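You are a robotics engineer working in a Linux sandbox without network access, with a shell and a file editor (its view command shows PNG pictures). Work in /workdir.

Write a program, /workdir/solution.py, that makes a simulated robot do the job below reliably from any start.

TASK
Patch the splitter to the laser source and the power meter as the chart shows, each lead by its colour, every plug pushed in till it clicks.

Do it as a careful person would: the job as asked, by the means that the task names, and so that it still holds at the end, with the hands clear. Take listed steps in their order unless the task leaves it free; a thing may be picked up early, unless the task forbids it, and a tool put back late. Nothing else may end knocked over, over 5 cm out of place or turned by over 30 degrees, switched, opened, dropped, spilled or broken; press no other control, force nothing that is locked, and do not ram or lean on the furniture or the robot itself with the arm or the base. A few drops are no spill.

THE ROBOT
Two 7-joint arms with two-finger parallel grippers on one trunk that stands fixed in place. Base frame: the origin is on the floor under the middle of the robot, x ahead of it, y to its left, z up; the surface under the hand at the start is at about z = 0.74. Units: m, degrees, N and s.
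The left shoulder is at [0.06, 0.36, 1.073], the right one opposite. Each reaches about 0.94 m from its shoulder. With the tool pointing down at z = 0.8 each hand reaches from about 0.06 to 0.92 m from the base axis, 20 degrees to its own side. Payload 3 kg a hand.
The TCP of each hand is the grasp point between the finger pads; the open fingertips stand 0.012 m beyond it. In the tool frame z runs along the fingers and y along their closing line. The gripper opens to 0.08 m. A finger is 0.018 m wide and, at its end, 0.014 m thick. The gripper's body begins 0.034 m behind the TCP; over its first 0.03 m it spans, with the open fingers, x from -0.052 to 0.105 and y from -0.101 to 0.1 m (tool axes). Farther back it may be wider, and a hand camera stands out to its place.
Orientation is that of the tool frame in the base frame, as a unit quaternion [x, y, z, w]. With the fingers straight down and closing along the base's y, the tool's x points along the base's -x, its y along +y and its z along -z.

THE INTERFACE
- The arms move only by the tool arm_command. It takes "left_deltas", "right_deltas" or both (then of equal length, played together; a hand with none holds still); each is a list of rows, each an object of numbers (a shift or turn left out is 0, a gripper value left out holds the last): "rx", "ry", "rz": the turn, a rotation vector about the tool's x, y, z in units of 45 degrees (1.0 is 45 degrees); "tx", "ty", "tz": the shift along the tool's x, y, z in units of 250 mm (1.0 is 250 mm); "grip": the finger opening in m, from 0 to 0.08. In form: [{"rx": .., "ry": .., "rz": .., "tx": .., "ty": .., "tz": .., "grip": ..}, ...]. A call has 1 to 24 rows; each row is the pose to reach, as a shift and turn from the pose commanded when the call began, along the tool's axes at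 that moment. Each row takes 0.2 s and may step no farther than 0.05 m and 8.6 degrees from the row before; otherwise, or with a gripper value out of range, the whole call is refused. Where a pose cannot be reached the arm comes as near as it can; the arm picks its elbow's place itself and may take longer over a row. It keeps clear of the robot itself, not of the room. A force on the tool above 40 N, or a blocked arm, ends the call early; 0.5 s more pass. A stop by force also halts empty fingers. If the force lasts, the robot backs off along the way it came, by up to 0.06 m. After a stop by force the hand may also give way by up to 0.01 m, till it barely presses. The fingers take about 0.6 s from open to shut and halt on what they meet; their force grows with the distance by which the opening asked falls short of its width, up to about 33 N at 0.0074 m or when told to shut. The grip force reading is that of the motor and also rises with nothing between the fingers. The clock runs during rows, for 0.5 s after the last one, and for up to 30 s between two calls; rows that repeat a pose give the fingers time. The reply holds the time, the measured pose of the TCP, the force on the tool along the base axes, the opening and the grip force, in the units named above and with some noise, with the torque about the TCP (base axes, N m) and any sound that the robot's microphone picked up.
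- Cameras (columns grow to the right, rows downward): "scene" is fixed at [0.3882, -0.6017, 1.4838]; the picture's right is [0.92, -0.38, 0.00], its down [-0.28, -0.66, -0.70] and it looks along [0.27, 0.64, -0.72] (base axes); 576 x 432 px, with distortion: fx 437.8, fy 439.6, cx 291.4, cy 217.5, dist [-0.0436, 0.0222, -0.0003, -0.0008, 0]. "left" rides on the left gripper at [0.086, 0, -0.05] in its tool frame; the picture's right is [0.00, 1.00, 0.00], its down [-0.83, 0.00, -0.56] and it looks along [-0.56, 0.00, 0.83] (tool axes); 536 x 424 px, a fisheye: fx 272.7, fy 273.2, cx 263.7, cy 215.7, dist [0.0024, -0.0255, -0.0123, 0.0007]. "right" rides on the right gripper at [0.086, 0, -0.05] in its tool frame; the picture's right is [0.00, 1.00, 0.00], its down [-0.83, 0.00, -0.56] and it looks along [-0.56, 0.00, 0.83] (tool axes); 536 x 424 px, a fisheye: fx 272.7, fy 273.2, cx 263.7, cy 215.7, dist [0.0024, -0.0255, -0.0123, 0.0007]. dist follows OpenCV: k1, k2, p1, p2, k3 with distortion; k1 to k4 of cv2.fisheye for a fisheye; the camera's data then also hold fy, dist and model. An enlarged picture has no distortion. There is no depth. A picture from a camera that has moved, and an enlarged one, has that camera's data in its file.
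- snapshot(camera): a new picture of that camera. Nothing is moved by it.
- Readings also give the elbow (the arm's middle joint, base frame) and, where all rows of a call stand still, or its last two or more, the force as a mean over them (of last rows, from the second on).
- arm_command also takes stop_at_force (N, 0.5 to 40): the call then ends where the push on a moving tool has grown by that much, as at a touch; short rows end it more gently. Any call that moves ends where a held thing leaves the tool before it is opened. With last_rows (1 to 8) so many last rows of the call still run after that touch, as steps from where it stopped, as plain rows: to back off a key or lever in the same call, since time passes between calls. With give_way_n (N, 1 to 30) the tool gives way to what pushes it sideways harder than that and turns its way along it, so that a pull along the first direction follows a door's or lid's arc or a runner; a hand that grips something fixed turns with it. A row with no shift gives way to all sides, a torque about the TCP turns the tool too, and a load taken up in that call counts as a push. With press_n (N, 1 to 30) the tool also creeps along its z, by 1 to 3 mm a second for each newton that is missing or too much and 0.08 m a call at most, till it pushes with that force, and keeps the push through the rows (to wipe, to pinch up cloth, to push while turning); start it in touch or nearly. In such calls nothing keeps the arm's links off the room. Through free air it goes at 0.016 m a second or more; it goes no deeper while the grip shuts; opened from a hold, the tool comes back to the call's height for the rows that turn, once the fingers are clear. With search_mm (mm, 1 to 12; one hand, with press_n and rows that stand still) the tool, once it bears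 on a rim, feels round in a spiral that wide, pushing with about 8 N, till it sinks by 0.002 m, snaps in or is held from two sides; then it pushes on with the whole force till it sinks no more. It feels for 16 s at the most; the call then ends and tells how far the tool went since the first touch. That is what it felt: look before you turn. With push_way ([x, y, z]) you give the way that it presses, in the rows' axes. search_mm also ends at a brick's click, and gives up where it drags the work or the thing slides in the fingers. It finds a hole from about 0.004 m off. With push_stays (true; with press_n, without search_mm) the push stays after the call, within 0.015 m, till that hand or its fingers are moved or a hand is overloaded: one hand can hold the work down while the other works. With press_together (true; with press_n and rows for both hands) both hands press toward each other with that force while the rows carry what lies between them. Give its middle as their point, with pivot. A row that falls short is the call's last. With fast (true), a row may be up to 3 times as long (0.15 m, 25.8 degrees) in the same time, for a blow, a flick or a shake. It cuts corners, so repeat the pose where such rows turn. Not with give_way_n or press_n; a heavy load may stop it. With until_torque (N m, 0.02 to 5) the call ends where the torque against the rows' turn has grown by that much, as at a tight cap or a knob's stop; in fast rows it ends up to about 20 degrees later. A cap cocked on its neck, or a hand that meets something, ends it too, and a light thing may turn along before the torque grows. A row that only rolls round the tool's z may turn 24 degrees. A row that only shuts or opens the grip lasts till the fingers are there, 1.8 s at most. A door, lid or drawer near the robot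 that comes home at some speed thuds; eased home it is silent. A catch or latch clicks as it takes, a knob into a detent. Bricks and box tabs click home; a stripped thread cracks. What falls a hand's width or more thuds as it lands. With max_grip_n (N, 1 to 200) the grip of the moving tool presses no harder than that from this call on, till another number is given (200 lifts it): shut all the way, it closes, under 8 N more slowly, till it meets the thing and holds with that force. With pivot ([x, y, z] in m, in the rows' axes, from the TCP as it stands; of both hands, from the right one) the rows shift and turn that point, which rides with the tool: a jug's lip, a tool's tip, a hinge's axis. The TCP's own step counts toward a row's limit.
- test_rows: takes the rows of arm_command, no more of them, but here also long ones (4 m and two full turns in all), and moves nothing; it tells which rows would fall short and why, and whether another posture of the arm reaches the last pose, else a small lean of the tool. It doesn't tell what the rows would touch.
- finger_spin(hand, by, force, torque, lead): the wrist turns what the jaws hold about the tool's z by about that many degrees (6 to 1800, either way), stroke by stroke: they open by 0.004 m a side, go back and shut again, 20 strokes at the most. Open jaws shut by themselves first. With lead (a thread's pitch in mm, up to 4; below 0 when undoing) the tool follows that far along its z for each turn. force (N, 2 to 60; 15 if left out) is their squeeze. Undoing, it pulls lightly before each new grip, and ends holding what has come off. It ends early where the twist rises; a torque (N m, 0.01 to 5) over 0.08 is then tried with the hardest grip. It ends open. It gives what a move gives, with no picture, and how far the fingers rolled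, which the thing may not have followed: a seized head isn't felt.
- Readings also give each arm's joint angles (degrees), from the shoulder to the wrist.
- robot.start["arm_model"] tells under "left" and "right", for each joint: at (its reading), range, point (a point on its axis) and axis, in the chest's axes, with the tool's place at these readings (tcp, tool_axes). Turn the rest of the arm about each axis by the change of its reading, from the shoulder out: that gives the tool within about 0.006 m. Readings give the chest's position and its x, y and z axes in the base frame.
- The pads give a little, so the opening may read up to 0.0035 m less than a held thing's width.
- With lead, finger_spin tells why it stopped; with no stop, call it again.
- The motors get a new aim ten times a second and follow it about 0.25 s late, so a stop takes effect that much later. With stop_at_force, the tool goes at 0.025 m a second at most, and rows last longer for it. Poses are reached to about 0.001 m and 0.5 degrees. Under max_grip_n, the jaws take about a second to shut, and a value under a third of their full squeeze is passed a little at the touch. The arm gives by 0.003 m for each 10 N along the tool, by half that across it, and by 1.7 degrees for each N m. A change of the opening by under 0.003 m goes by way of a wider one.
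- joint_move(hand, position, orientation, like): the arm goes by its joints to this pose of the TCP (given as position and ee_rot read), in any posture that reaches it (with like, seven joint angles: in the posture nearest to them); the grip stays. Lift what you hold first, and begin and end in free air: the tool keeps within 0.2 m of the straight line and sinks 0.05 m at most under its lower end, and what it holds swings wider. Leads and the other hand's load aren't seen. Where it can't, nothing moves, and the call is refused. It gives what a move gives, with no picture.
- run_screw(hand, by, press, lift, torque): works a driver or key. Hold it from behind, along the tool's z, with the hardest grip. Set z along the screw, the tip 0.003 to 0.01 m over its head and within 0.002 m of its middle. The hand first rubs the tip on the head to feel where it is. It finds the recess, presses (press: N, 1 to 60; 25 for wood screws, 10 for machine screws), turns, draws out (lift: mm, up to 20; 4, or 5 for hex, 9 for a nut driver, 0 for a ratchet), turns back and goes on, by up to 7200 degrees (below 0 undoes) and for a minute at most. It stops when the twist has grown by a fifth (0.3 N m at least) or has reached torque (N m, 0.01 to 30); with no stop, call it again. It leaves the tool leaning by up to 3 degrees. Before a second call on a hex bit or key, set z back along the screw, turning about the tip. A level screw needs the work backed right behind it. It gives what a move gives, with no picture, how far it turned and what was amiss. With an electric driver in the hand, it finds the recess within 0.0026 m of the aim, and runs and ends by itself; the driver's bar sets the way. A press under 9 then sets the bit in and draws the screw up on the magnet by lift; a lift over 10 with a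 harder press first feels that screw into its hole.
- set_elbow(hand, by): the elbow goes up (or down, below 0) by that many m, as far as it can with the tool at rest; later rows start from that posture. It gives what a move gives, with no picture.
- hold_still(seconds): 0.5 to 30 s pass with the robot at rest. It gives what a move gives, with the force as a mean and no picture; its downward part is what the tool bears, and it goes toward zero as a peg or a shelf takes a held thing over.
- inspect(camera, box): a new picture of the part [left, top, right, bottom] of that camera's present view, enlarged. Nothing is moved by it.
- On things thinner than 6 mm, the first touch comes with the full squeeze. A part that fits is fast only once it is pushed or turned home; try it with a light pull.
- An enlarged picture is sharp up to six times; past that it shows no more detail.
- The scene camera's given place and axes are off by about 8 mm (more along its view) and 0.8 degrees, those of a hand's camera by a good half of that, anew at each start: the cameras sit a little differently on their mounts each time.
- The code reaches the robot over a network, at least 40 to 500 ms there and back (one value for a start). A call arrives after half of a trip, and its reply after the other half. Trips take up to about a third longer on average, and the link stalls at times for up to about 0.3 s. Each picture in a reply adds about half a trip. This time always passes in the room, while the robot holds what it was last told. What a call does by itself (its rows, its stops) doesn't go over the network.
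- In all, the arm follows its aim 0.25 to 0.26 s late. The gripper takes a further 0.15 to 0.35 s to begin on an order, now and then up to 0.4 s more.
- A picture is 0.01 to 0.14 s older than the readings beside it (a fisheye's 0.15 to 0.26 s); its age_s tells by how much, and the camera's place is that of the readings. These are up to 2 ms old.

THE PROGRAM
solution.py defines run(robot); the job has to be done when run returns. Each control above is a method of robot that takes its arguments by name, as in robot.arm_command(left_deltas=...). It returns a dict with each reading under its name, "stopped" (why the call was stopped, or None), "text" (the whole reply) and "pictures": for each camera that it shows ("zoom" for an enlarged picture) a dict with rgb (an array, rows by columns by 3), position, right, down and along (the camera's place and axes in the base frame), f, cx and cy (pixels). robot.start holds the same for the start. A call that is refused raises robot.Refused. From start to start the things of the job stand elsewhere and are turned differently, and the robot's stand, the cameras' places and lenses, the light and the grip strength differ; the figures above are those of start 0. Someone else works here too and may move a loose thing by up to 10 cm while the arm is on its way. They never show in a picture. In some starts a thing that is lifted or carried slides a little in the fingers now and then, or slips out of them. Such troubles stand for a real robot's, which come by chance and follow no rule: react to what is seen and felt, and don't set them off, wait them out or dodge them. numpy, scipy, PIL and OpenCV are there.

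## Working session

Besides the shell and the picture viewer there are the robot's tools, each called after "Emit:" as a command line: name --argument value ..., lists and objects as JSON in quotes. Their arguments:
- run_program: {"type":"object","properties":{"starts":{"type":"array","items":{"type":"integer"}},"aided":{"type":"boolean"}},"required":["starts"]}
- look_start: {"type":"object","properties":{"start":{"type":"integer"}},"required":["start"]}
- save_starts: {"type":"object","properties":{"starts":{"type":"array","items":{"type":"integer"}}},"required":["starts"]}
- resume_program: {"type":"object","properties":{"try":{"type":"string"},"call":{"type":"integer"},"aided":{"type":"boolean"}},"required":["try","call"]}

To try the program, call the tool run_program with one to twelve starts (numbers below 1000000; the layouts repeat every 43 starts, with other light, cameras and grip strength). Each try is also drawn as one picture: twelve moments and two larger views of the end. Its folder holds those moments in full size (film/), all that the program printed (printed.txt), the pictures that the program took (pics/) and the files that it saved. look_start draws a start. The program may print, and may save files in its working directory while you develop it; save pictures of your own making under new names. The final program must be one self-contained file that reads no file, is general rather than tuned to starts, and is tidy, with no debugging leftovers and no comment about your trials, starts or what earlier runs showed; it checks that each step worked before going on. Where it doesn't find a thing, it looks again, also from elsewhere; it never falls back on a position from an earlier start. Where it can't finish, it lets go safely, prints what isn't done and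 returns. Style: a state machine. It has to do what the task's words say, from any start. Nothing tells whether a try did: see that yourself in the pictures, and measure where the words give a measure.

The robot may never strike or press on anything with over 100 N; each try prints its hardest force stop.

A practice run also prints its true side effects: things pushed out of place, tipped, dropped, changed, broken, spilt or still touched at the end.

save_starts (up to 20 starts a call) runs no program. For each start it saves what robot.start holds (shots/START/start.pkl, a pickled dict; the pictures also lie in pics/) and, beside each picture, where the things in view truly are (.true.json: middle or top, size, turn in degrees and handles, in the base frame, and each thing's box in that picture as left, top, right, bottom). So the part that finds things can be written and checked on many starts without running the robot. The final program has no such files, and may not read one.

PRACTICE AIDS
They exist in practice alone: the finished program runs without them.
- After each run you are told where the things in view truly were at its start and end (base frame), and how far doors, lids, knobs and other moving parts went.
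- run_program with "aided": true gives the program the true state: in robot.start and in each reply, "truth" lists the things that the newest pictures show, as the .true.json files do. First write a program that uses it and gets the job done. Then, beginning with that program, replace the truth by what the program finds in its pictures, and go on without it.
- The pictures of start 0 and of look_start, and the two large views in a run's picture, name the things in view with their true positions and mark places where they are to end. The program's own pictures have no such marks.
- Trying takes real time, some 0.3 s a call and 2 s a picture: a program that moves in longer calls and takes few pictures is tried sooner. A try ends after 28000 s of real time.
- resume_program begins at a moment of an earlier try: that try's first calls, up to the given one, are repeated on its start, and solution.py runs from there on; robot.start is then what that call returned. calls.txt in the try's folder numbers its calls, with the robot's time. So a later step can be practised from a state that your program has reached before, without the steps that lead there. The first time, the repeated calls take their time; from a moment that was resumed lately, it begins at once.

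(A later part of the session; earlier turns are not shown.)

View /workdir/runs/014_start4/film.png

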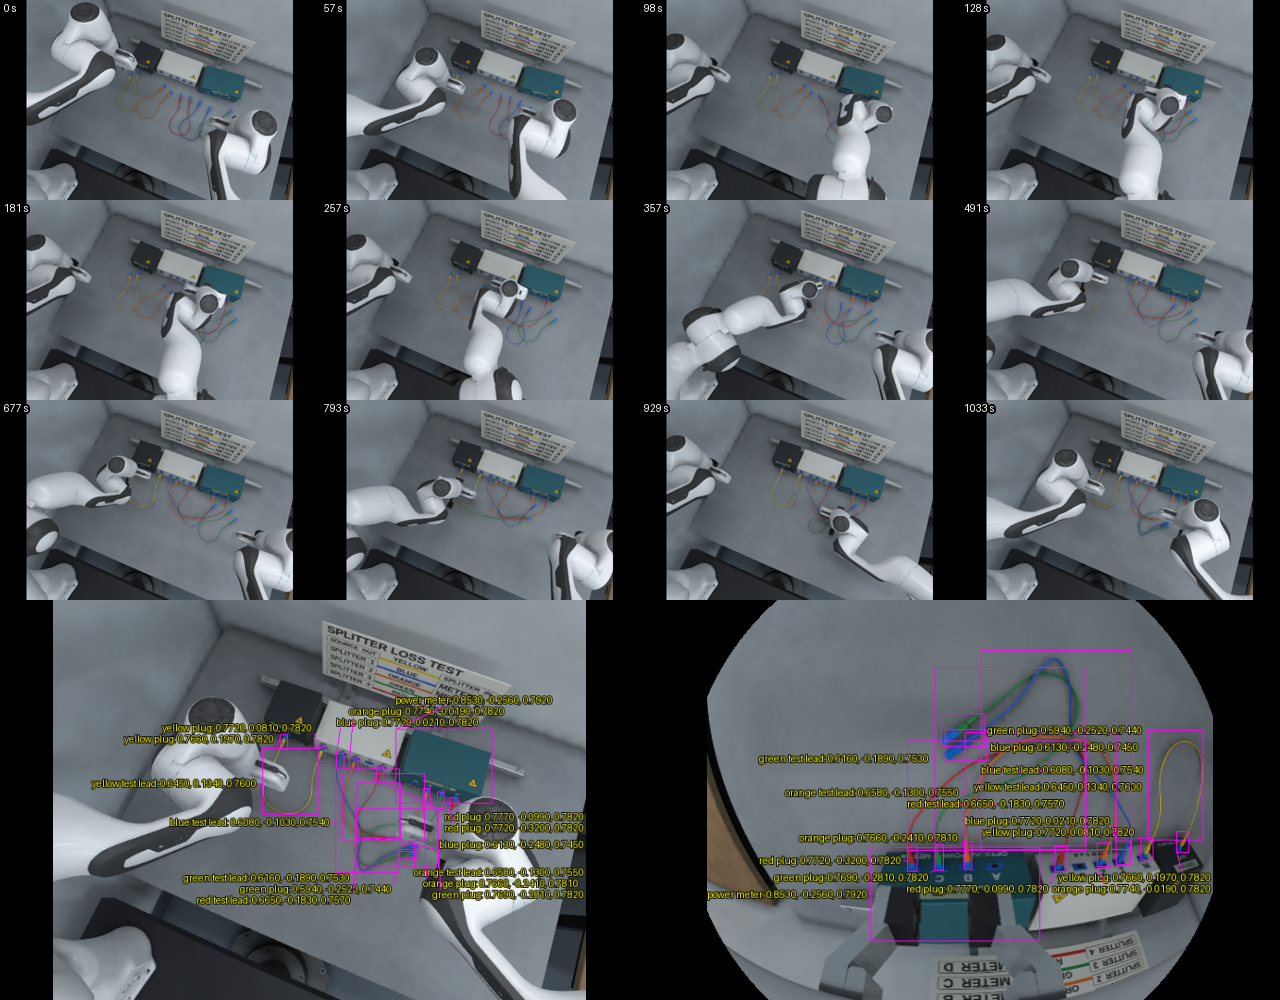

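```bash
cd /workdir && ls && wc -l src/*.py && cat src/a_head.py src/b_geom.py src/c_sockets.py
```

```text
ba0.py
dev.py
e1.py
e2.py
e3.py
e4.py
e5.py
e6.py
e7.py
e8.py
geo.py
mont.py
off.py
pics
rep.py
resume.py
runs
shots
solution.py
src
start0
stats.py
t1.py
t10.py
t11.py
t12.py
t13.py
t14.py
t15.py
t16.py
t2.py
t3.py
t4.py
t5.py
t6.py
t7.py
t8.py
t9.py
tmp
xlib.py
   45 src/a_head.py
  163 src/b_geom.py
  227 src/c_sockets.py
  218 src/d_plugs.py
   70 src/e_chart.py
  166 src/f_arms.py
   97 src/g_grips.py
  495 src/h_job.py
 1481 total
"""Patch a splitter to a laser source and a power meter as the wall chart shows.

The hand cameras are calibrated on the sockets and the chart is read. Then, plug by plug, a
state machine surveys the bench, picks a plug, lines it up with its socket by sight and pushes
it in till it clicks. Units are m, degrees and N, in the robot's base frame.
"""
import itertools
from collections import Counter
from dataclasses import dataclass, field, replace
from enum import Enum, auto

import cv2
import numpy as np
from scipy.optimize import least_squares, linear_sum_assignment
from scipy.spatial.transform import Rotation

MM = 0.001
UP = np.array([0.0, 0.0, 1.0])
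HANDS = ("left", "right")
SIDE = {"left": 1.0, "right": -1.0}
BENCH_Z = 0.74
WALL_X = 0.98

# A socket is a blue flange round a square mouth (half sizes), at a fixed height over the bench.
SOCKET_HEIGHT = 42.0 * MM
MOUTH = (5.8 * MM, 5.0 * MM)
FLANGE = (11.9 * MM, 6.9 * MM)
# How far behind the mouth the flange's outline is seen, by (axis, way): sides, bottom and top.
FLANGE_DEPTH = {(1, -1): 1.2 * MM, (1, 1): 1.2 * MM, (2, -1): 0.3 * MM, (2, 1): 1.6 * MM}

# A plug along its axis, from its middle: tip, nose, blue grip, coloured body, boot.
TIP, NOSE_END, GRIP_END, BODY_END, BOOT_END = MM * np.array([29.0, 18.5, 5.7, -7.5, -28.0])
PLUG_TOP = 3.5 * MM
PLUG_HEIGHT = 7.4 * MM
BOOT_RADII = (2.05 * MM, 3.6 * MM)
# Ranges of hue: the leads' colours, and the lighter blue of every plug's front part.
LEAD_HUES = {"red": (-15, 9), "orange": (9, 31), "yellow": (31, 65), "green": (105, 165),
             "blue": (216, 245)}
FRONT_HUES = (200, 216)

# The tool leans back by TILT to hold a plug, which then lies GRIP_DROP under the TCP.
TILT = 20.0
GRIP_DROP = 10.0 * MM
HAND_YAWS = (-150.0, 100.0)
TRIES_PER_SOCKET = 8


# --------------------------------------------------------------------------- geometry

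def heading(yaw):
    """The level unit vectors ahead and to the left for a yaw."""
    c, s = np.cos(np.radians(yaw)), np.sin(np.radians(yaw))
    return np.array([c, s, 0.0]), np.array([-s, c, 0.0])


def frame(yaw, pitch=0.0, roll=0.0):
    """The axes ahead, left and up as columns; a positive pitch raises the nose."""
    return Rotation.from_euler("ZYX", [yaw, -pitch, roll], degrees=True).as_matrix()


def tool_axes(yaw, tilt, roll=0.0):
    """Fingers down, their tips swung ahead by tilt, the camera behind them."""
    return frame(yaw, 0.0, roll) @ frame(0.0, tilt) @ np.diag([-1.0, 1.0, -1.0])


def wrap(angle):
    return (angle + 180.0) % 360.0 - 180.0


def lattice(*axes):
    """All combinations of the values on the axes, one to a row."""
    return np.stack(np.meshgrid(*axes, indexing="ij"), -1).reshape(-1, len(axes))


# --------------------------------------------------------------------------- pictures

class View:
    """An enlarged picture of a hand camera: its colours and its corrected pinhole model."""

    def __init__(self, picture, camera):
        self.camera = camera
        self.given_position = np.array(picture["position"], float)
        axes = np.array([picture["right"], picture["down"], picture["along"]], float).T
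        self.given_axes = Rotation.from_matrix(axes).as_matrix()
        self.f = picture["f"]
        self.centre = np.array([picture["cx"], picture["cy"]])
        self.rgb = white_balanced(picture["rgb"], camera.gain)
        self.blue = blueness(self.rgb)
        self.paint = paint_maps(self.rgb)
        self.size = np.array(self.rgb.shape[1::-1])
        self.remount(camera.error)

    def remount(self, error):
        self.position = self.given_position + self.given_axes @ error[:3]
        self.axes = self.given_axes @ Rotation.from_rotvec(error[3:]).as_matrix()

    def project(self, points):
        local = (np.asarray(points) - self.position) @ self.axes
        return local[..., :2] / np.maximum(local[..., 2:], 1e-6) * self.f + self.centre

    def shows(self, points, margin=2):
        pixels = self.project(points)
        return np.all((pixels >= margin) & (pixels <= self.size - 1 - margin), axis=-1)

    def rays(self, pixels):
        flat = (np.asarray(pixels, float) - self.centre) / self.f
        return np.concatenate([flat, np.ones_like(flat[..., :1])], -1) @ self.axes.T

    def at_height(self, pixels, z):
        rays = self.rays(pixels)
        return self.position + rays * (z - self.position[2]) / np.minimum(rays[..., 2:], -1e-6)

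    def sample(self, image, points):
        return sample_pixels(image, self.project(points))

    def pixels_per_m(self, point):
        return self.f / ((point - self.position) @ self.axes[:, 2])


def sample_pixels(image, pixels):
    """Bilinear values of the image at an array of pixels; 0 outside it."""
    flat = np.clip(pixels.reshape(-1, 2), -9, 9999).astype(np.float32)
    rows = np.zeros((-(-len(flat) // 1024) * 1024, 2), np.float32)
    rows[:len(flat)] = flat
    values = cv2.remap(image, rows.reshape(-1, 1024, 2), None, cv2.INTER_LINEAR)
    values = values.reshape((-1,) + image.shape[2:])[:len(flat)]
    return values.reshape(pixels.shape[:-1] + image.shape[2:])


def grey_gain(rgb, gain, tolerance):
    """The channel gains that make the nearly grey parts of a picture grey."""
    pixels = cv2.blur(rgb.astype(np.float32), (5, 5))[::4, ::4].reshape(-1, 3)
    pixels = pixels[(pixels.min(1) > 35) & (pixels.max(1) < 245)]
    for _ in range(2):
        balanced = pixels * gain
        grey = pixels[np.ptp(balanced, axis=1) < tolerance * balanced.max(1)]
        if len(grey) > 300:
            gain = np.median(grey.mean(1, keepdims=True) / grey, axis=0)
    return gain


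def white_balanced(rgb, gain):
    return (rgb * grey_gain(rgb, gain, 0.12)).astype(np.float32)


def ramp(value, low, high):
    return np.clip((value - low) / (high - low), 0.0, 1.0)


def paint_maps(rgb):
    """For each lead's colour and for the plugs' "front", how surely each pixel has it, from 0 to 1."""
    rgb = cv2.GaussianBlur(rgb, (0, 0), 0.8)
    hue, saturation, _ = cv2.split(cv2.cvtColor(rgb, cv2.COLOR_RGB2HSV))
    hue -= 15 * (0.76 - saturation) * (np.abs(hue - 220) < 20)  # sheen turns the blues toward violet
    vivid = ramp(np.ptp(rgb, axis=-1) / (rgb.max(-1) + 20), 0.16, 0.34)
    return {name: vivid * ramp(np.abs(wrap(hue - (low + high) / 2)) - (high - low) / 2, 2, -2)
            for name, (low, high) in {**LEAD_HUES, "front": FRONT_HUES}.items()}


def find_edges(view, image, points, tangents, outwards, reach):
    """Search across the model's edges for the steepest fall of the image.

    Gives the pixels found, the edges' normals in the picture and the height of each fall.
    """
    pixels = view.project(points)
    along = view.project(points + tangents * MM) - pixels
    normals = along[:, ::-1] * [1, -1] / np.linalg.norm(along, axis=1, keepdims=True)
    outer = view.project(points + outwards * MM) - pixels
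    normals *= np.where(np.sum(normals * outer, 1, keepdims=True) < 0, -1, 1)
    steps = np.arange(-reach - 3, reach + 3.01, 0.5)
    profiles = sample_pixels(image, pixels[:, None] + normals[:, None] * steps[:, None])
    profiles = cv2.GaussianBlur(profiles, (9, 1), 1.6, borderType=cv2.BORDER_REPLICATE)
    falls = profiles[:, :-4] - profiles[:, 4:]
    best = np.argmax(falls[:, 3:-3], 1) + 3
    rows = np.arange(len(points))
    before, peak, after = (falls[rows, best + k] for k in (-1, 0, 1))
    shift = np.clip(0.5 * (after - before) / np.maximum(2 * peak - before - after, 1e-6), -1, 1)
    found = pixels + normals * (steps[best + 2] + 0.5 * shift)[:, None]
    return found, normals, peak * view.shows(points, 4)


def fit_edges(view, edges_of, start, spread, reaches, least_fall):
    """Fit a model's parameters to the edges in a view.

    edges_of(parameters) lists (image, points, tangents, outward normals). The parameters are
    drawn toward start, with the given spread. Gives them, and for each entry of the list the
    share of its points that lie on an edge.
    """
    values = np.array(start, float)
    for reach in reaches:
        seen = [find_edges(view, *edges, reach) for edges in edges_of(values)]
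        found, normals, falls = (np.concatenate(part) for part in zip(*seen))
        clear = falls > least_fall

        def misses(trial):
            points = np.concatenate([edges[1] for edges in edges_of(trial)])
            return np.sum((view.project(points) - found) * normals, 1)

        for width in (reach, reach / 2, 0.7, 0.7):
            miss = misses(values)
            slopes = np.array([(misses(values + step) - miss) / 0.01
                               for step in np.diag(spread) * 0.01]).T
            weighted = slopes.T * (clear / (1 + (miss / width) ** 2))
            values -= spread * np.linalg.solve(weighted @ slopes + np.eye(len(values)),
                                               weighted @ miss + (values - start) / spread)
    good = clear & (np.abs(misses(values)) < 1.5)
    parts = np.split(good, np.cumsum([len(entry[0]) for entry in seen])[:-1])
    return values, [part.mean() if len(part) else 0.0 for part in parts]


# --------------------------------------------------------------------------- sockets and boxes

@dataclass
class Socket:
    """An empty socket as seen in one view; its yaw is known only after a fit."""
    centre: np.ndarray
    face: str
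    yaw: float = None


def blueness(rgb):
    """0 for grey, teal and the warm colours, 1 for the blue of flanges and plugs."""
    rgb = cv2.GaussianBlur(rgb, (0, 0), 0.7)
    return ramp((rgb[..., 2] - rgb[..., :2].max(-1)) / (rgb[..., 2] + 25), 0.12, 0.42)


def face_colour(view, centre):
    """Name the colour of the front round a socket; None if this is a gap between two flanges."""
    face, flange, mouth = (
        np.median(view.sample(view.rgb, centre + MM * spots), axis=0)
        for spots in (lattice([1.5], [-19, -16, -13, 13, 16, 19], [-10, 0, 10]),
                      lattice([0], [-9, 9], [-2, 0, 2]), lattice([0], [-2, 0, 2], [0, 2])))
    if face[1] - face[0] > 0.3 * face[1] + 3:
        name = "teal"
    else:
        name = "white" if face.mean() > 0.5 * flange[2] else "black"
    return name if name == "black" or mouth[1] < 0.7 * face[1] else None


def find_sockets(view, z):
    """The empty sockets at the height z: two blue wings round a mouth, and no blue about them."""
    stride = int(np.clip(view.f / 400, 1, 4))
    columns, rows = (np.arange(0, size, stride) for size in view.size)
    points = view.at_height(lattice(rows, columns)[:, ::-1], z).reshape(len(rows), -1, 3)
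    near = np.linalg.norm(points - view.position, axis=-1) < 0.7

    def blue_at(left, up):
        return view.sample(view.blue, points + np.array([0, left, up]) * MM)

    wings = [(blue_at(y, -2.5) + blue_at(y, 2.5)) / 2 for y in (-8.8, 8.8)]
    mouth = (blue_at(-2.5, 0) + blue_at(2.5, 0)) / 2
    about = np.mean([blue_at(*spot) for spot in ((-17, 0), (17, 0), (-9, 13), (9, 13),
                                                 (-9, -13), (9, -13))], axis=0)
    score = (np.minimum(*wings) - 0.6 * mouth - 1.5 * about) * near
    count, labels = cv2.connectedComponents((score > 0.25).astype(np.uint8))
    sockets = []
    for label in range(1, count):
        weights = score[labels == label] - 0.25
        if weights.max() > 0.12:
            centre = np.average(points[labels == label], axis=0, weights=weights)
            sockets.append(Socket(centre, face_colour(view, centre)))
    return [socket for socket in sockets if socket.face]


def socket_outline(size, inside):
    """Points, tangents and blue-to-plain normals along the mouth's or the flange's edges."""
    points, tangents, outwards = [], [], []
    for across, way in itertools.product((1, 2), (-1, 1)):
        tangent, outward = np.eye(3)[3 - across], np.eye(3)[across] * way
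        middle = outward * size[across - 1]
        middle[0] = 0.0 if inside else FLANGE_DEPTH[across, way]
        for share in np.linspace(-0.75, 0.75, 12):
            points.append(middle + tangent * share * size[2 - across])
            tangents.append(tangent)
            outwards.append(-outward if inside else outward)
    return np.array(points), np.array(tangents), np.array(outwards)


def fit_socket(view, socket, yaw, height_spread=0.3 * MM):
    """Refine a socket on the edges of its mouth and flange in a close view; None if they aren't there."""
    image = view.rgb[..., 2] - view.rgb[..., 1]
    outlines = (socket_outline(MOUTH, True), socket_outline(FLANGE, False))

    def edges_of(values):
        axes = frame(values[3]).T
        return [(image, values[:3] + p @ axes, t @ axes, o @ axes) for p, t, o in outlines]

    scale = view.pixels_per_m(socket.centre) * MM
    spread = np.array([20 * MM, 20 * MM, height_spread, 10.0])
    reaches = (max(3, 2.5 * scale), max(2, scale), 2)
    values, shares = fit_edges(view, edges_of, [*socket.centre, yaw], spread, reaches, 4)
    if shares[0] < 0.6 or shares[1] < 0.5:
        return None
    return Socket(values[:3], socket.face, values[3])


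@dataclass
class Box:
    """An instrument: its front's colour, its size, and its sockets' places left of the middle."""
    name: str
    face: str
    width: float
    height: float
    offsets: dict
    depth: float = 0.13
    middle: np.ndarray = None
    yaw: float = 0.0
    plugged: dict = field(default_factory=dict)

    def socket(self, label):
        return self.middle + heading(self.yaw)[1] * self.offsets[label]

    def empty(self):
        return [label for label in self.offsets if label not in self.plugged]

    def front(self, margin):
        """The corners of the strip that holds the sockets."""
        offsets = self.offsets.values()
        strip = lattice([0], [min(offsets) - margin, max(offsets) + margin], [-0.02, 0.03])
        return self.middle + strip @ frame(self.yaw).T

    def encloses(self, points, margin):
        """Whether any point lies within the margin of the box or of a plug in it."""
        back, left, up = ((points - self.middle) @ frame(self.yaw)).T
        inside = ((np.abs(back - self.depth / 2 - 2 * MM) < self.depth / 2 + margin)
                  & (np.abs(left) < self.width / 2 + margin)
                  & (up < self.height - SOCKET_HEIGHT + margin))
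        for label in self.plugged:
            inside |= ((np.abs(back + 25 * MM) < 25 * MM + margin) & (up < PLUG_TOP + margin)
                       & (np.abs(left - self.offsets[label]) < 5 * MM + margin))
        return inside.any()

    def likeness(self, view, middle, yaw):
        """The share of the flanges and plugs seen at this pose, less any flange beyond the row's ends."""
        def share(image, offset, back, left, up):
            points = middle + (lattice(back, left, up) * MM + [0, offset, 0]) @ frame(yaw).T
            return min(view.sample(image, points).mean() / 0.7, 1.0) if view.shows(points).all() else None

        total = 0.0
        for label, offset in self.offsets.items():
            shares = [share(view.blue, offset, [0], [way * 9], [0, 3]) for way in (-1, 1)]
            if label in self.plugged:
                shares += [share(view.paint[self.plugged[label]], offset, [-17, -23], [0], [3])] * 2
            total += np.mean([0.5 if part is None else part for part in shares])
        for offset in (min(self.offsets.values()) - 0.04, max(self.offsets.values()) + 0.04):
            total -= share(view.blue, offset, [0], [-9, 9], [2]) or 0.0
        return total / len(self.offsets)

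    def locate(self, view, sockets):
        """Set the pose from a view of the front and the empty sockets in it; tell if it worked."""
        yaws = np.arange(-40, 41, 2.0) if len(self.offsets) > 1 else [self.yaw]
        trials = [(socket.centre - heading(yaw)[1] * self.offsets[label], yaw)
                  for socket in sockets if socket.face == self.face
                  for label in self.empty() for yaw in yaws]
        if self.middle is not None:
            trials = [trial for trial in trials if np.linalg.norm(trial[0] - self.middle) < 0.15]
        scores = np.array([self.likeness(view, *trial) for trial in trials])
        if not trials or scores.max() < 0.7:
            return False
        best = trials[scores.argmax()][0]
        good = [trial for trial, score in zip(trials, scores)
                if score > scores.max() - 0.03 and np.linalg.norm(trial[0] - best) < 0.02]
        self.middle, self.yaw = (np.mean(part, axis=0) for part in zip(*good))
        self.adjust(self.match(sockets, 12 * MM))
        return True

    def match(self, sockets, tolerance):
        """The sockets that lie where this box has one, by label."""
        pairs = {}
        for label in self.empty():
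            own = [(np.linalg.norm(s.centre - self.socket(label)), s) for s in sockets if s.face == self.face]
            distance, socket = min(own, key=lambda pair: pair[0], default=(np.inf, None))
            if distance < tolerance:
                pairs[label] = socket
        return pairs

    def measure(self, view, z, tolerance, height_spread=0.3 * MM):
        """Fit the empty sockets that a close view shows about where they are expected."""
        pairs = self.match(find_sockets(view, z), tolerance)
        fits = {label: fit_socket(view, s, self.yaw, height_spread) for label, s in pairs.items()}
        return {label: socket for label, socket in fits.items() if socket}

    def adjust(self, pairs):
        """Refine the pose on sockets of known label."""
        if not pairs:
            return
        offsets = np.array([self.offsets[label] for label in pairs])
        centres = np.array([socket.centre for socket in pairs.values()])
        if len(pairs) > 1:
            left = (offsets - offsets.mean()) @ centres
            self.yaw = np.degrees(np.arctan2(-left[0], left[1]))
        elif next(iter(pairs.values())).yaw is not None:
            self.yaw = next(iter(pairs.values())).yaw
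        self.middle = centres.mean(0) - heading(self.yaw)[1] * offsets.mean()


def fit_mount(camera, views, box):
    """Fit the camera's mounting error, with the box's pose, to its sockets in several views.

    Gives the root mean square of the misses, infinite if too few views show the sockets.
    """
    spread = np.array([10 * MM] * 3 + [0.02] * 3)
    for height_spread in (10 * MM, 0.3 * MM):
        sightings = []
        for view in views:
            view.remount(camera.error)
            if box.locate(view, find_sockets(view, camera.socket_z)):
                fits = box.measure(view, camera.socket_z, 8 * MM, height_spread)
                sightings += [(view, box.offsets[label], view.project(socket.centre))
                              for label, socket in fits.items()]
        if len({id(sighting[0]) for sighting in sightings}) < len(views) - 1:
            return np.inf

        def misses(values):
            parts = [0.1 * values[:6] / spread]
            for seen, offset, pixel in sightings:
                seen.remount(values[:6])
                centre = values[6:9] + heading(values[9])[1] * offset
                parts.append((seen.project(centre) - pixel) / seen.pixels_per_m(centre) / MM)
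            return np.concatenate(parts)

        fit = least_squares(misses, [*camera.error, *box.middle, box.yaw], x_scale="jac",
                            loss="soft_l1", f_scale=0.3)
        camera.error, camera.socket_z = fit.x[:6], fit.x[8]
        box.middle, box.yaw = fit.x[6:9], fit.x[9]
    return np.sqrt(np.mean(fit.fun[6:] ** 2)) * MM


def make_boxes():
    return {
        "source": Box("source", "black", 0.13, 0.104, {"OUT": 0.0}),
        "splitter": Box("splitter", "white", 0.24, 0.079,
                        {"IN": 0.09, "1": 0.03, "2": -0.01, "3": -0.05, "4": -0.09}),
        "meter": Box("meter", "teal", 0.22, 0.104, {"A": 0.06, "B": 0.02, "C": -0.02, "D": -0.06}),
    }
```

```bash
cd /workdir && cat src/d_plugs.py src/f_arms.py
```

```text
# --------------------------------------------------------------------------- plugs on the bench

@dataclass
class Plug:
    """A plug's pose, the view in which it was seen and how surely."""
    colour: str
    centre: np.ndarray
    yaw: float
    pitch: float = 0.0
    view: View = None
    score: float = 0.0

    def axes(self):
        return frame(self.yaw, self.pitch)

    def at(self, along):
        return self.centre + self.axes()[:, 0] * along

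    def carried(self, before, after):
        """The plug's pose once the tool that holds it has gone from one pose to another."""
        turn = after[1] @ before[1].T
        x, y, z = turn @ self.axes()[:, 0]
        return replace(self, centre=after[0] + turn @ (self.centre - before[0]),
                       yaw=np.degrees(np.arctan2(y, x)), pitch=np.degrees(np.arcsin(z)))

    def tool_pose_for(self, pose, tip, yaw, pitch):
        """Where the tool, now at this pose, has to go for the plug's tip and axes to be as given."""
        turn = frame(yaw, pitch) @ self.axes().T
        return tip + turn @ (pose[0] - self.at(TIP)), turn @ pose[1]


def plug_likeness(view, centres, yaws, colours):
    """How much a plug of each colour is seen at each pose: (colour, centre, yaw)."""
    turns = np.array([frame(yaw).T for yaw in yaws])

    def share(name, along, across):
        spots = lattice(along, across, [0]) * MM @ turns
        return view.sample(view.paint[name], centres[:, None, None] + spots).mean(-1)

    front = share("front", [7.5, 12, 17, 22, 27], [-3, 0, 3])
    spill = (share("front", [3, 32], [-3, 0, 3]) + share("front", [9, 17, 26], [-7, 7])) / 2
    scores = []
    for colour in colours:
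        body = (share(colour, [-6, -1, 3.5], [-3, 0, 3])
                + share(colour, [-11, -16, -21, -26], [-1.2, 1.2])) / 2
        beside = share(colour, [-12, -19, -26], [-6.5, 6.5])
        scores.append(np.minimum(front, 1.3 * body) * 0.6 + body * 0.4 - 0.35 * spill - 0.2 * beside)
    return np.array(scores)


def best_pose(scores, centres, yaws, margin):
    """The mean of the poses that score within the margin of the best one."""
    weights = np.maximum(scores - scores.max() + margin, 0)
    return weights.sum(1) @ centres / weights.sum(), weights.sum(0) @ yaws / weights.sum()


def find_plugs(view, z):
    """The plugs that lie with their axes at the height z."""
    count, labels, stats, _ = cv2.connectedComponentsWithStats((view.paint["front"] > 0.6).astype(np.uint8))
    yaws, colours = np.arange(-180.0, 180.0, 10.0), list(LEAD_HUES)
    lead = (TIP + GRIP_END) / 2
    plugs = []
    for label in range(1, count):
        points = view.at_height(np.argwhere(labels == label)[:, ::-1], z)
        middle = points.mean(0)
        area = stats[label, cv2.CC_STAT_AREA] / (view.pixels_per_m(middle) * MM) ** 2
        if not 40 < area < 1500 or np.linalg.norm(middle - view.position) > 0.6:
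            continue
        fronts = np.unique(np.round(points / (2.5 * MM)), axis=0) * 2.5 * MM * [1, 1, 0] + UP * z
        scores = np.concatenate(
            [plug_likeness(view, fronts - heading(yaw)[0] * lead, [yaw], colours) for yaw in yaws], 2)
        while scores.max() > 0.3:
            colour, spot, turn = np.unravel_index(scores.argmax(), scores.shape)
            centre = fronts[spot] - heading(yaws[turn])[0] * lead
            plug = refine_plug(view, Plug(colours[colour], centre, yaws[turn]))
            local = np.abs((fronts - plug.at(lead)) @ frame(plug.yaw))
            scores[:, (local[:, 0] < 16 * MM) & (local[:, 1] < 7 * MM)] = 0
            scores[:, spot] = 0
            plugs.append(plug)
    return distinct([plug for plug in plugs if plug.score > 0.45])


def refine_plug(view, plug):
    for reach, turn in ((3 * MM, 9.0), (1.5 * MM, 4.0)):
        steps = np.linspace(-1, 1, 7)
        centres = plug.centre + lattice(steps * reach, steps * reach, [0])
        yaws = plug.yaw + steps * turn
        scores = plug_likeness(view, centres, yaws, [plug.colour])[0]
        centre, yaw = best_pose(scores, centres, yaws, 0.04)
        plug = Plug(plug.colour, centre, wrap(yaw), 0.0, view, scores.max())
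    return plug


def distinct(plugs):
    """Keep the best of the sightings that show the same plug."""
    kept = []
    for plug in sorted(plugs, key=lambda plug: -plug.score):
        apart = [np.abs((plug.at(NOSE_END) - other.at(NOSE_END)) @ frame(other.yaw)) for other in kept]
        if all(along > 15 * MM or across > 7 * MM for along, across, _ in apart):
            kept.append(plug)
    return kept


def trace_cable(plug, length):
    """Follow the cable back from the boot: a point every 10 mm, and the yaw toward the plug."""
    point, yaw, path = plug.at(BOOT_END) - UP * 4 * MM, plug.yaw, []
    for _ in range(round(length / (10 * MM))):
        yaws = yaw + np.linspace(-30, 30, 21)
        runs = point - np.array([heading(y)[0] for y in yaws])[:, None] * MM * np.arange(3, 16, 2)[:, None]
        shares = plug.view.sample(plug.view.paint[plug.colour], runs).mean(1)
        if shares.max() < 0.4:
            break
        yaw = np.average(yaws, weights=np.maximum(shares - 0.9 * shares.max(), 0))
        point = point - heading(yaw)[0] * 10 * MM
        path.append((point, yaw))
    return path


def clutter(view, points, ignore=()):
    """How surely a cable or plug is seen at each point; the colours to ignore don't count."""
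    return sum(view.sample(image, points) for name, image in view.paint.items() if name not in ignore)


def is_seated(view, box, label, colour):
    """Whether a plug of this colour is seen in the socket, with its whole nose inside."""
    shifts = lattice(np.arange(-14, 14.1), np.arange(-10, 10.1), [0]) * MM

    def share(image, back, left, up):
        points = shifts[:, None] + lattice(back, left, up) * MM
        return view.sample(image, box.socket(label) + points @ frame(box.yaw).T).mean(1)

    top = [PLUG_TOP / MM]
    flange = share(view.blue, [0], [-9, 9], [-4.5, 0, 4.5]) - share(view.blue, [0], [-15, 15], [0])
    flange -= share(view.blue, [1], [-9, 9], [-10, 11])
    grip = share(view.paint["front"], [-4, -7, -10], [-2, 2], top)
    body = share(view.paint[colour], [-15.5, -19, -23], [-2, 2], top)
    return np.min([flange / 0.7, grip, body], axis=0).max() > 0.6


# --------------------------------------------------------------------------- the plug in the hand

def boot_radius(along):
    return np.interp(along, [BOOT_END, BODY_END], BOOT_RADII)


def front_glow(view):
    """The brightness of the blue parts, 1 at the brightest: that is the plug's front, sheen or not."""
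    rgb = cv2.GaussianBlur(view.rgb, (0, 0), 1.5)
    glow = rgb[..., 1] * np.minimum(view.paint["front"] + view.paint["blue"], 1.0)
    return glow / max(np.percentile(glow, 99.7), 40.0)


def held_likeness(view, glow, plug, shifts, pitches):
    """How well the plug's top and boot show with it shifted along its axes: (shift, pitch)."""
    turns = np.array([frame(plug.yaw, plug.pitch + pitch).T for pitch in pitches])
    centres = (plug.centre + shifts @ plug.axes().T)[:, None, None]

    def share(image, along, across, up):
        return view.sample(image, centres + lattice(along, across, up) * MM @ turns).mean(-1)

    top, own = [PLUG_TOP / MM], view.paint[plug.colour]
    front = share(glow, [7.5, 11, 15, 22, 26.5], [-3, 0, 3], top)
    spill = share(glow, [0, 3.5, 31, 35], [-2, 2], top)
    boot = share(own, [-18, -21, -24, -27], [-1.8, 1.8], [0])
    beside = share(own, [-27.5], [-2.9, 2.9], [0])
    return 0.7 * (front - 0.7 * spill) + 0.3 * (boot - 0.5 * beside)


def held_outline():
    """The edges that show between and behind the fingers.

    Each has a point whose colour lies on its inner side, its own points, a tangent and a normal.
    """
    x, y, z = np.eye(3)
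    across = np.linspace(-2.5, 2.5, 9) * MM
    nose, grip = (x * along * MM + z * PLUG_TOP for along in (23.5, 11.0))
    entries = [(nose, lattice([TIP - 0.5 * MM], across, [PLUG_TOP]), y, x),
               (grip, lattice([GRIP_END], across, [PLUG_TOP]), y, -x)]
    for way in (-1, 1):
        side = lattice(np.linspace(8, 25, 7) * MM, [way * 4.2 * MM], [PLUG_TOP - 0.4 * MM])
        boot = np.array([[s, way * boot_radius(s), 0] for s in np.linspace(-27.5, -21, 7) * MM])
        entries += [(grip, side, x, way * y),
                    (boot[3] * [1, 0.7, 0], boot, (boot[-1] - boot[0]) / (6.5 * MM), way * y)]
    return entries


def fit_held_plug(view, guess):
    """Measure the plug between the fingers, near the guessed pose; None if it isn't seen there."""
    plug, glow = guess, front_glow(view)
    for shifts, pitches in (
            (lattice([0], np.arange(-3, 3.1), np.arange(-6, 6.1, 0.5)), np.arange(-20, 20.1, 2.0)),
            (lattice([0], np.linspace(-1, 1, 5), np.linspace(-1, 1, 9)), np.linspace(-3, 3, 7))):
        scores = held_likeness(view, glow, plug, shifts * MM, pitches)
        shift, pitch = best_pose(scores, shifts * MM, pitches, 0.02)
        plug = replace(plug, centre=plug.centre + plug.axes() @ shift, pitch=plug.pitch + pitch,
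                       view=view, score=scores.max())
    if plug.score < 0.45:
        return None
    rgb = cv2.GaussianBlur(view.rgb, (0, 0), 1.0)
    outline = [(-np.linalg.norm(rgb - view.sample(rgb, plug.centre + plug.axes() @ inner), axis=-1), *edge)
               for inner, *edge in held_outline()]

    def posed(values):
        return replace(plug, centre=plug.centre + plug.axes() @ values[:3], yaw=plug.yaw + values[3],
                       pitch=plug.pitch + values[4])

    def edges_of(values):
        trial = posed(values)
        axes = trial.axes().T
        return [(image, trial.centre + points @ axes, np.tile(tangent @ axes, (len(points), 1)),
                 np.tile(outward @ axes, (len(points), 1)))
                for image, points, tangent, outward in outline]

    spread = np.array([0.3 * MM, 2 * MM, 2 * MM, 1.5, 3.0])
    values, shares = fit_edges(view, edges_of, np.zeros(5), spread, (9, 4), 5)
    return posed(values) if min(shares[:2]) > 0.5 else None


# --------------------------------------------------------------------------- arms and cameras

class Trouble(Exception):
    """A step did not work; the text says why."""


class Camera:
    """A hand camera: its given mount on the tool, the error of that, and its lens."""

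    def __init__(self, picture):
        self.lens = picture
        self.gain = grey_gain(picture["rgb"], grey_gain(picture["rgb"], np.ones(3), 0.4), 0.15)
        self.error = np.zeros(6)
        self.socket_z = BENCH_Z + SOCKET_HEIGHT
        self.offsets, self.turns = [], []

    def note_mount(self, picture, position, axes):
        """Average the given mount over the pictures: the joints' play differs between them."""
        given = np.array([picture["right"], picture["down"], picture["along"]]).T
        self.offsets.append(axes.T @ (picture["position"] - position))
        self.turns.append(axes.T @ given)
        self.offset = np.mean(self.offsets, axis=0)
        self.axes = Rotation.from_matrix(self.turns).mean().as_matrix()

    def true_offset(self):
        return self.offset + self.axes @ self.error[:3]

    def tool_pose(self, view):
        """Where the tool was when the view was taken."""
        axes = view.given_axes @ self.axes.T
        return view.given_position - axes @ self.offset, axes

    def window(self, points, position, axes):
        """The part of the fisheye picture that holds these points."""
        local = ((np.asarray(points) - position) @ axes - self.true_offset()) @ self.axes
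        radius = np.maximum(np.hypot(local[:, 0], local[:, 1]), 1e-9)
        angle = np.minimum(np.arctan2(radius, local[:, 2]), 1.1)
        bent = angle * np.polyval([*self.lens["dist"][::-1], 1.0], angle ** 2)
        pixels = local[:, :2] * (bent / radius)[:, None] * self.lens["f"]
        pixels += [self.lens["cx"], self.lens["cy"]]
        size = np.array(self.lens["rgb"].shape[1::-1])
        middle = np.clip((pixels.min(0) + pixels.max(0)) / 2, 40, size - 40)
        low = np.maximum(np.minimum(pixels.min(0), middle - 36), 0)
        high = np.minimum(np.maximum(pixels.max(0), middle + 36), size - 1)
        return [int(v) for v in (*low, *high)]


class Arm:
    """What is known of one arm: its commanded pose, its last readings and its camera."""

    def __init__(self, name, start):
        self.name = name
        self.read(start)
        self.position, self.axes = self.measured_position, self.measured_axes
        self.camera = Camera(start["pictures"][name])
        self.camera.note_mount(start["pictures"][name], self.position, self.axes)

    def read(self, reply):
        self.measured_position = np.array(reply[self.name + "_position"])
        self.measured_axes = Rotation.from_quat(reply[self.name + "_ee_rot"]).as_matrix()
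        self.force = np.array(reply[self.name + "_contact_force"])
        self.gap = reply[self.name + "_finger_gap"]

    def pose(self):
        return self.measured_position, self.measured_axes

    def path(self, waypoints, step):
        """Poses no more than a row apart, from the commanded pose through the waypoints."""
        poses, (position, axes) = [], (self.position, self.axes)
        for goal, goal_axes in waypoints:
            turn = Rotation.from_matrix(axes.T @ goal_axes).as_rotvec()
            count = max(np.linalg.norm(goal - position) / step,
                        np.degrees(np.linalg.norm(turn)) / np.clip(step * 250, 3, 8), 1)
            for share in np.linspace(0, 1, int(np.ceil(count - 1e-6)) + 1)[1:]:
                poses.append((position + share * (goal - position),
                              axes @ Rotation.from_rotvec(share * turn).as_matrix()))
            poses.append(poses[-1])
            position, axes = poses[-1]
        return poses

    def row(self, position, axes):
        shift = self.axes.T @ (position - self.position) / 0.25
        turn = Rotation.from_matrix(self.axes.T @ axes).as_rotvec(degrees=True) / 45
        return dict(zip(("tx", "ty", "tz", "rx", "ry", "rz"), map(float, (*shift, *turn))))

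    def arrived(self, pose, stopped):
        """Follow the commanded pose: it is the goal, or about the measured pose if that is far off."""
        slip = Rotation.from_matrix(pose[1].T @ self.measured_axes).as_rotvec()
        loaded = np.linalg.norm(self.force) > 2.5
        lost = stopped or (np.linalg.norm(self.measured_position - pose[0]) > 3 * MM and not loaded)
        share = 1.0 if lost else 0.0 if loaded else 0.25
        self.position = pose[0] + share * (self.measured_position - pose[0])
        self.axes = pose[1] @ Rotation.from_rotvec(share * slip).as_matrix()


class Rig:
    """The robot's controls, in terms of poses in the base frame."""

    def __init__(self, robot):
        self.robot = robot
        self.arms = {name: Arm(name, robot.start) for name in HANDS}
        self.clicks = 0
        self.settled = True

    def take(self, reply):
        for arm in self.arms.values():
            arm.read(reply)
        self.clicks += any(word in str(reply.get("heard")) for word in ("snap", "click"))
        return reply

    def move(self, goals, step=0.04, grip=None, **options):
        """Move hands through their waypoints together; tell whether the move was stopped."""
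        paths = {name: self.arms[name].path(waypoints, step) for name, waypoints in goals.items()}
        length = max(map(len, paths.values()))
        for first in range(0, length, 24):
            poses = {name: (path + path[-1:] * length)[first:min(first + 24, length)]
                     for name, path in paths.items()}
            rows = {name + "_deltas": [self.arms[name].row(*pose) for pose in part]
                    for name, part in poses.items()}
            for name, opening in (grip or {}).items():
                rows[name + "_deltas"][0]["grip"] = opening
            stopped = bool(self.take(self.robot.arm_command(**rows, **options))["stopped"])
            self.settled = False
            for name, part in poses.items():
                self.arms[name].arrived(part[-1], stopped)
            if stopped:
                return True
        return False

    def reaches(self, hand, poses):
        """Whether the hand could go through these poses, one after the other."""
        rows = [self.arms[hand].row(*pose) for pose in poses]
        return "fall short" not in self.robot.test_rows(**{hand + "_deltas": rows})["text"]

    def shift(self, hand, offset, **options):
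        arm = self.arms[hand]
        return self.move({hand: [(arm.position + offset, arm.axes)]}, **options)

    def go(self, hand, *poses, **options):
        """Move so that the measured pose becomes each of these; a stop is trouble."""
        arm = self.arms[hand]
        lag = (arm.position - arm.measured_position, arm.measured_axes.T @ arm.axes)
        if self.move({hand: [(position + lag[0], axes @ lag[1]) for position, axes in poses]}, **options):
            raise Trouble(f"the {hand} hand was stopped on its way")

    def set_fingers(self, hand, opening):
        self.take(self.robot.arm_command(**{hand + "_deltas": [{"grip": opening}]}))
        self.settled = False

    def look(self, hand, points):
        """An enlarged picture round these points."""
        if not self.settled:
            self.take(self.robot.hold_still(seconds=0.5))
            self.settled = True
        arm = self.arms[hand]
        box = arm.camera.window(points, arm.measured_position, arm.measured_axes)
        picture = self.robot.inspect(camera=hand, box=box)["pictures"]["zoom"]
        arm.camera.note_mount(picture, arm.measured_position, arm.measured_axes)
        return View(picture, arm.camera)

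    def view_pose(self, hand, target, distance, elevation, bearing, axes):
        """The tool's pose that sets the camera at this distance and angle from the target."""
        eye = target - distance * frame(bearing, -elevation)[:, 0]
        return eye - axes @ self.arms[hand].camera.true_offset(), axes
```

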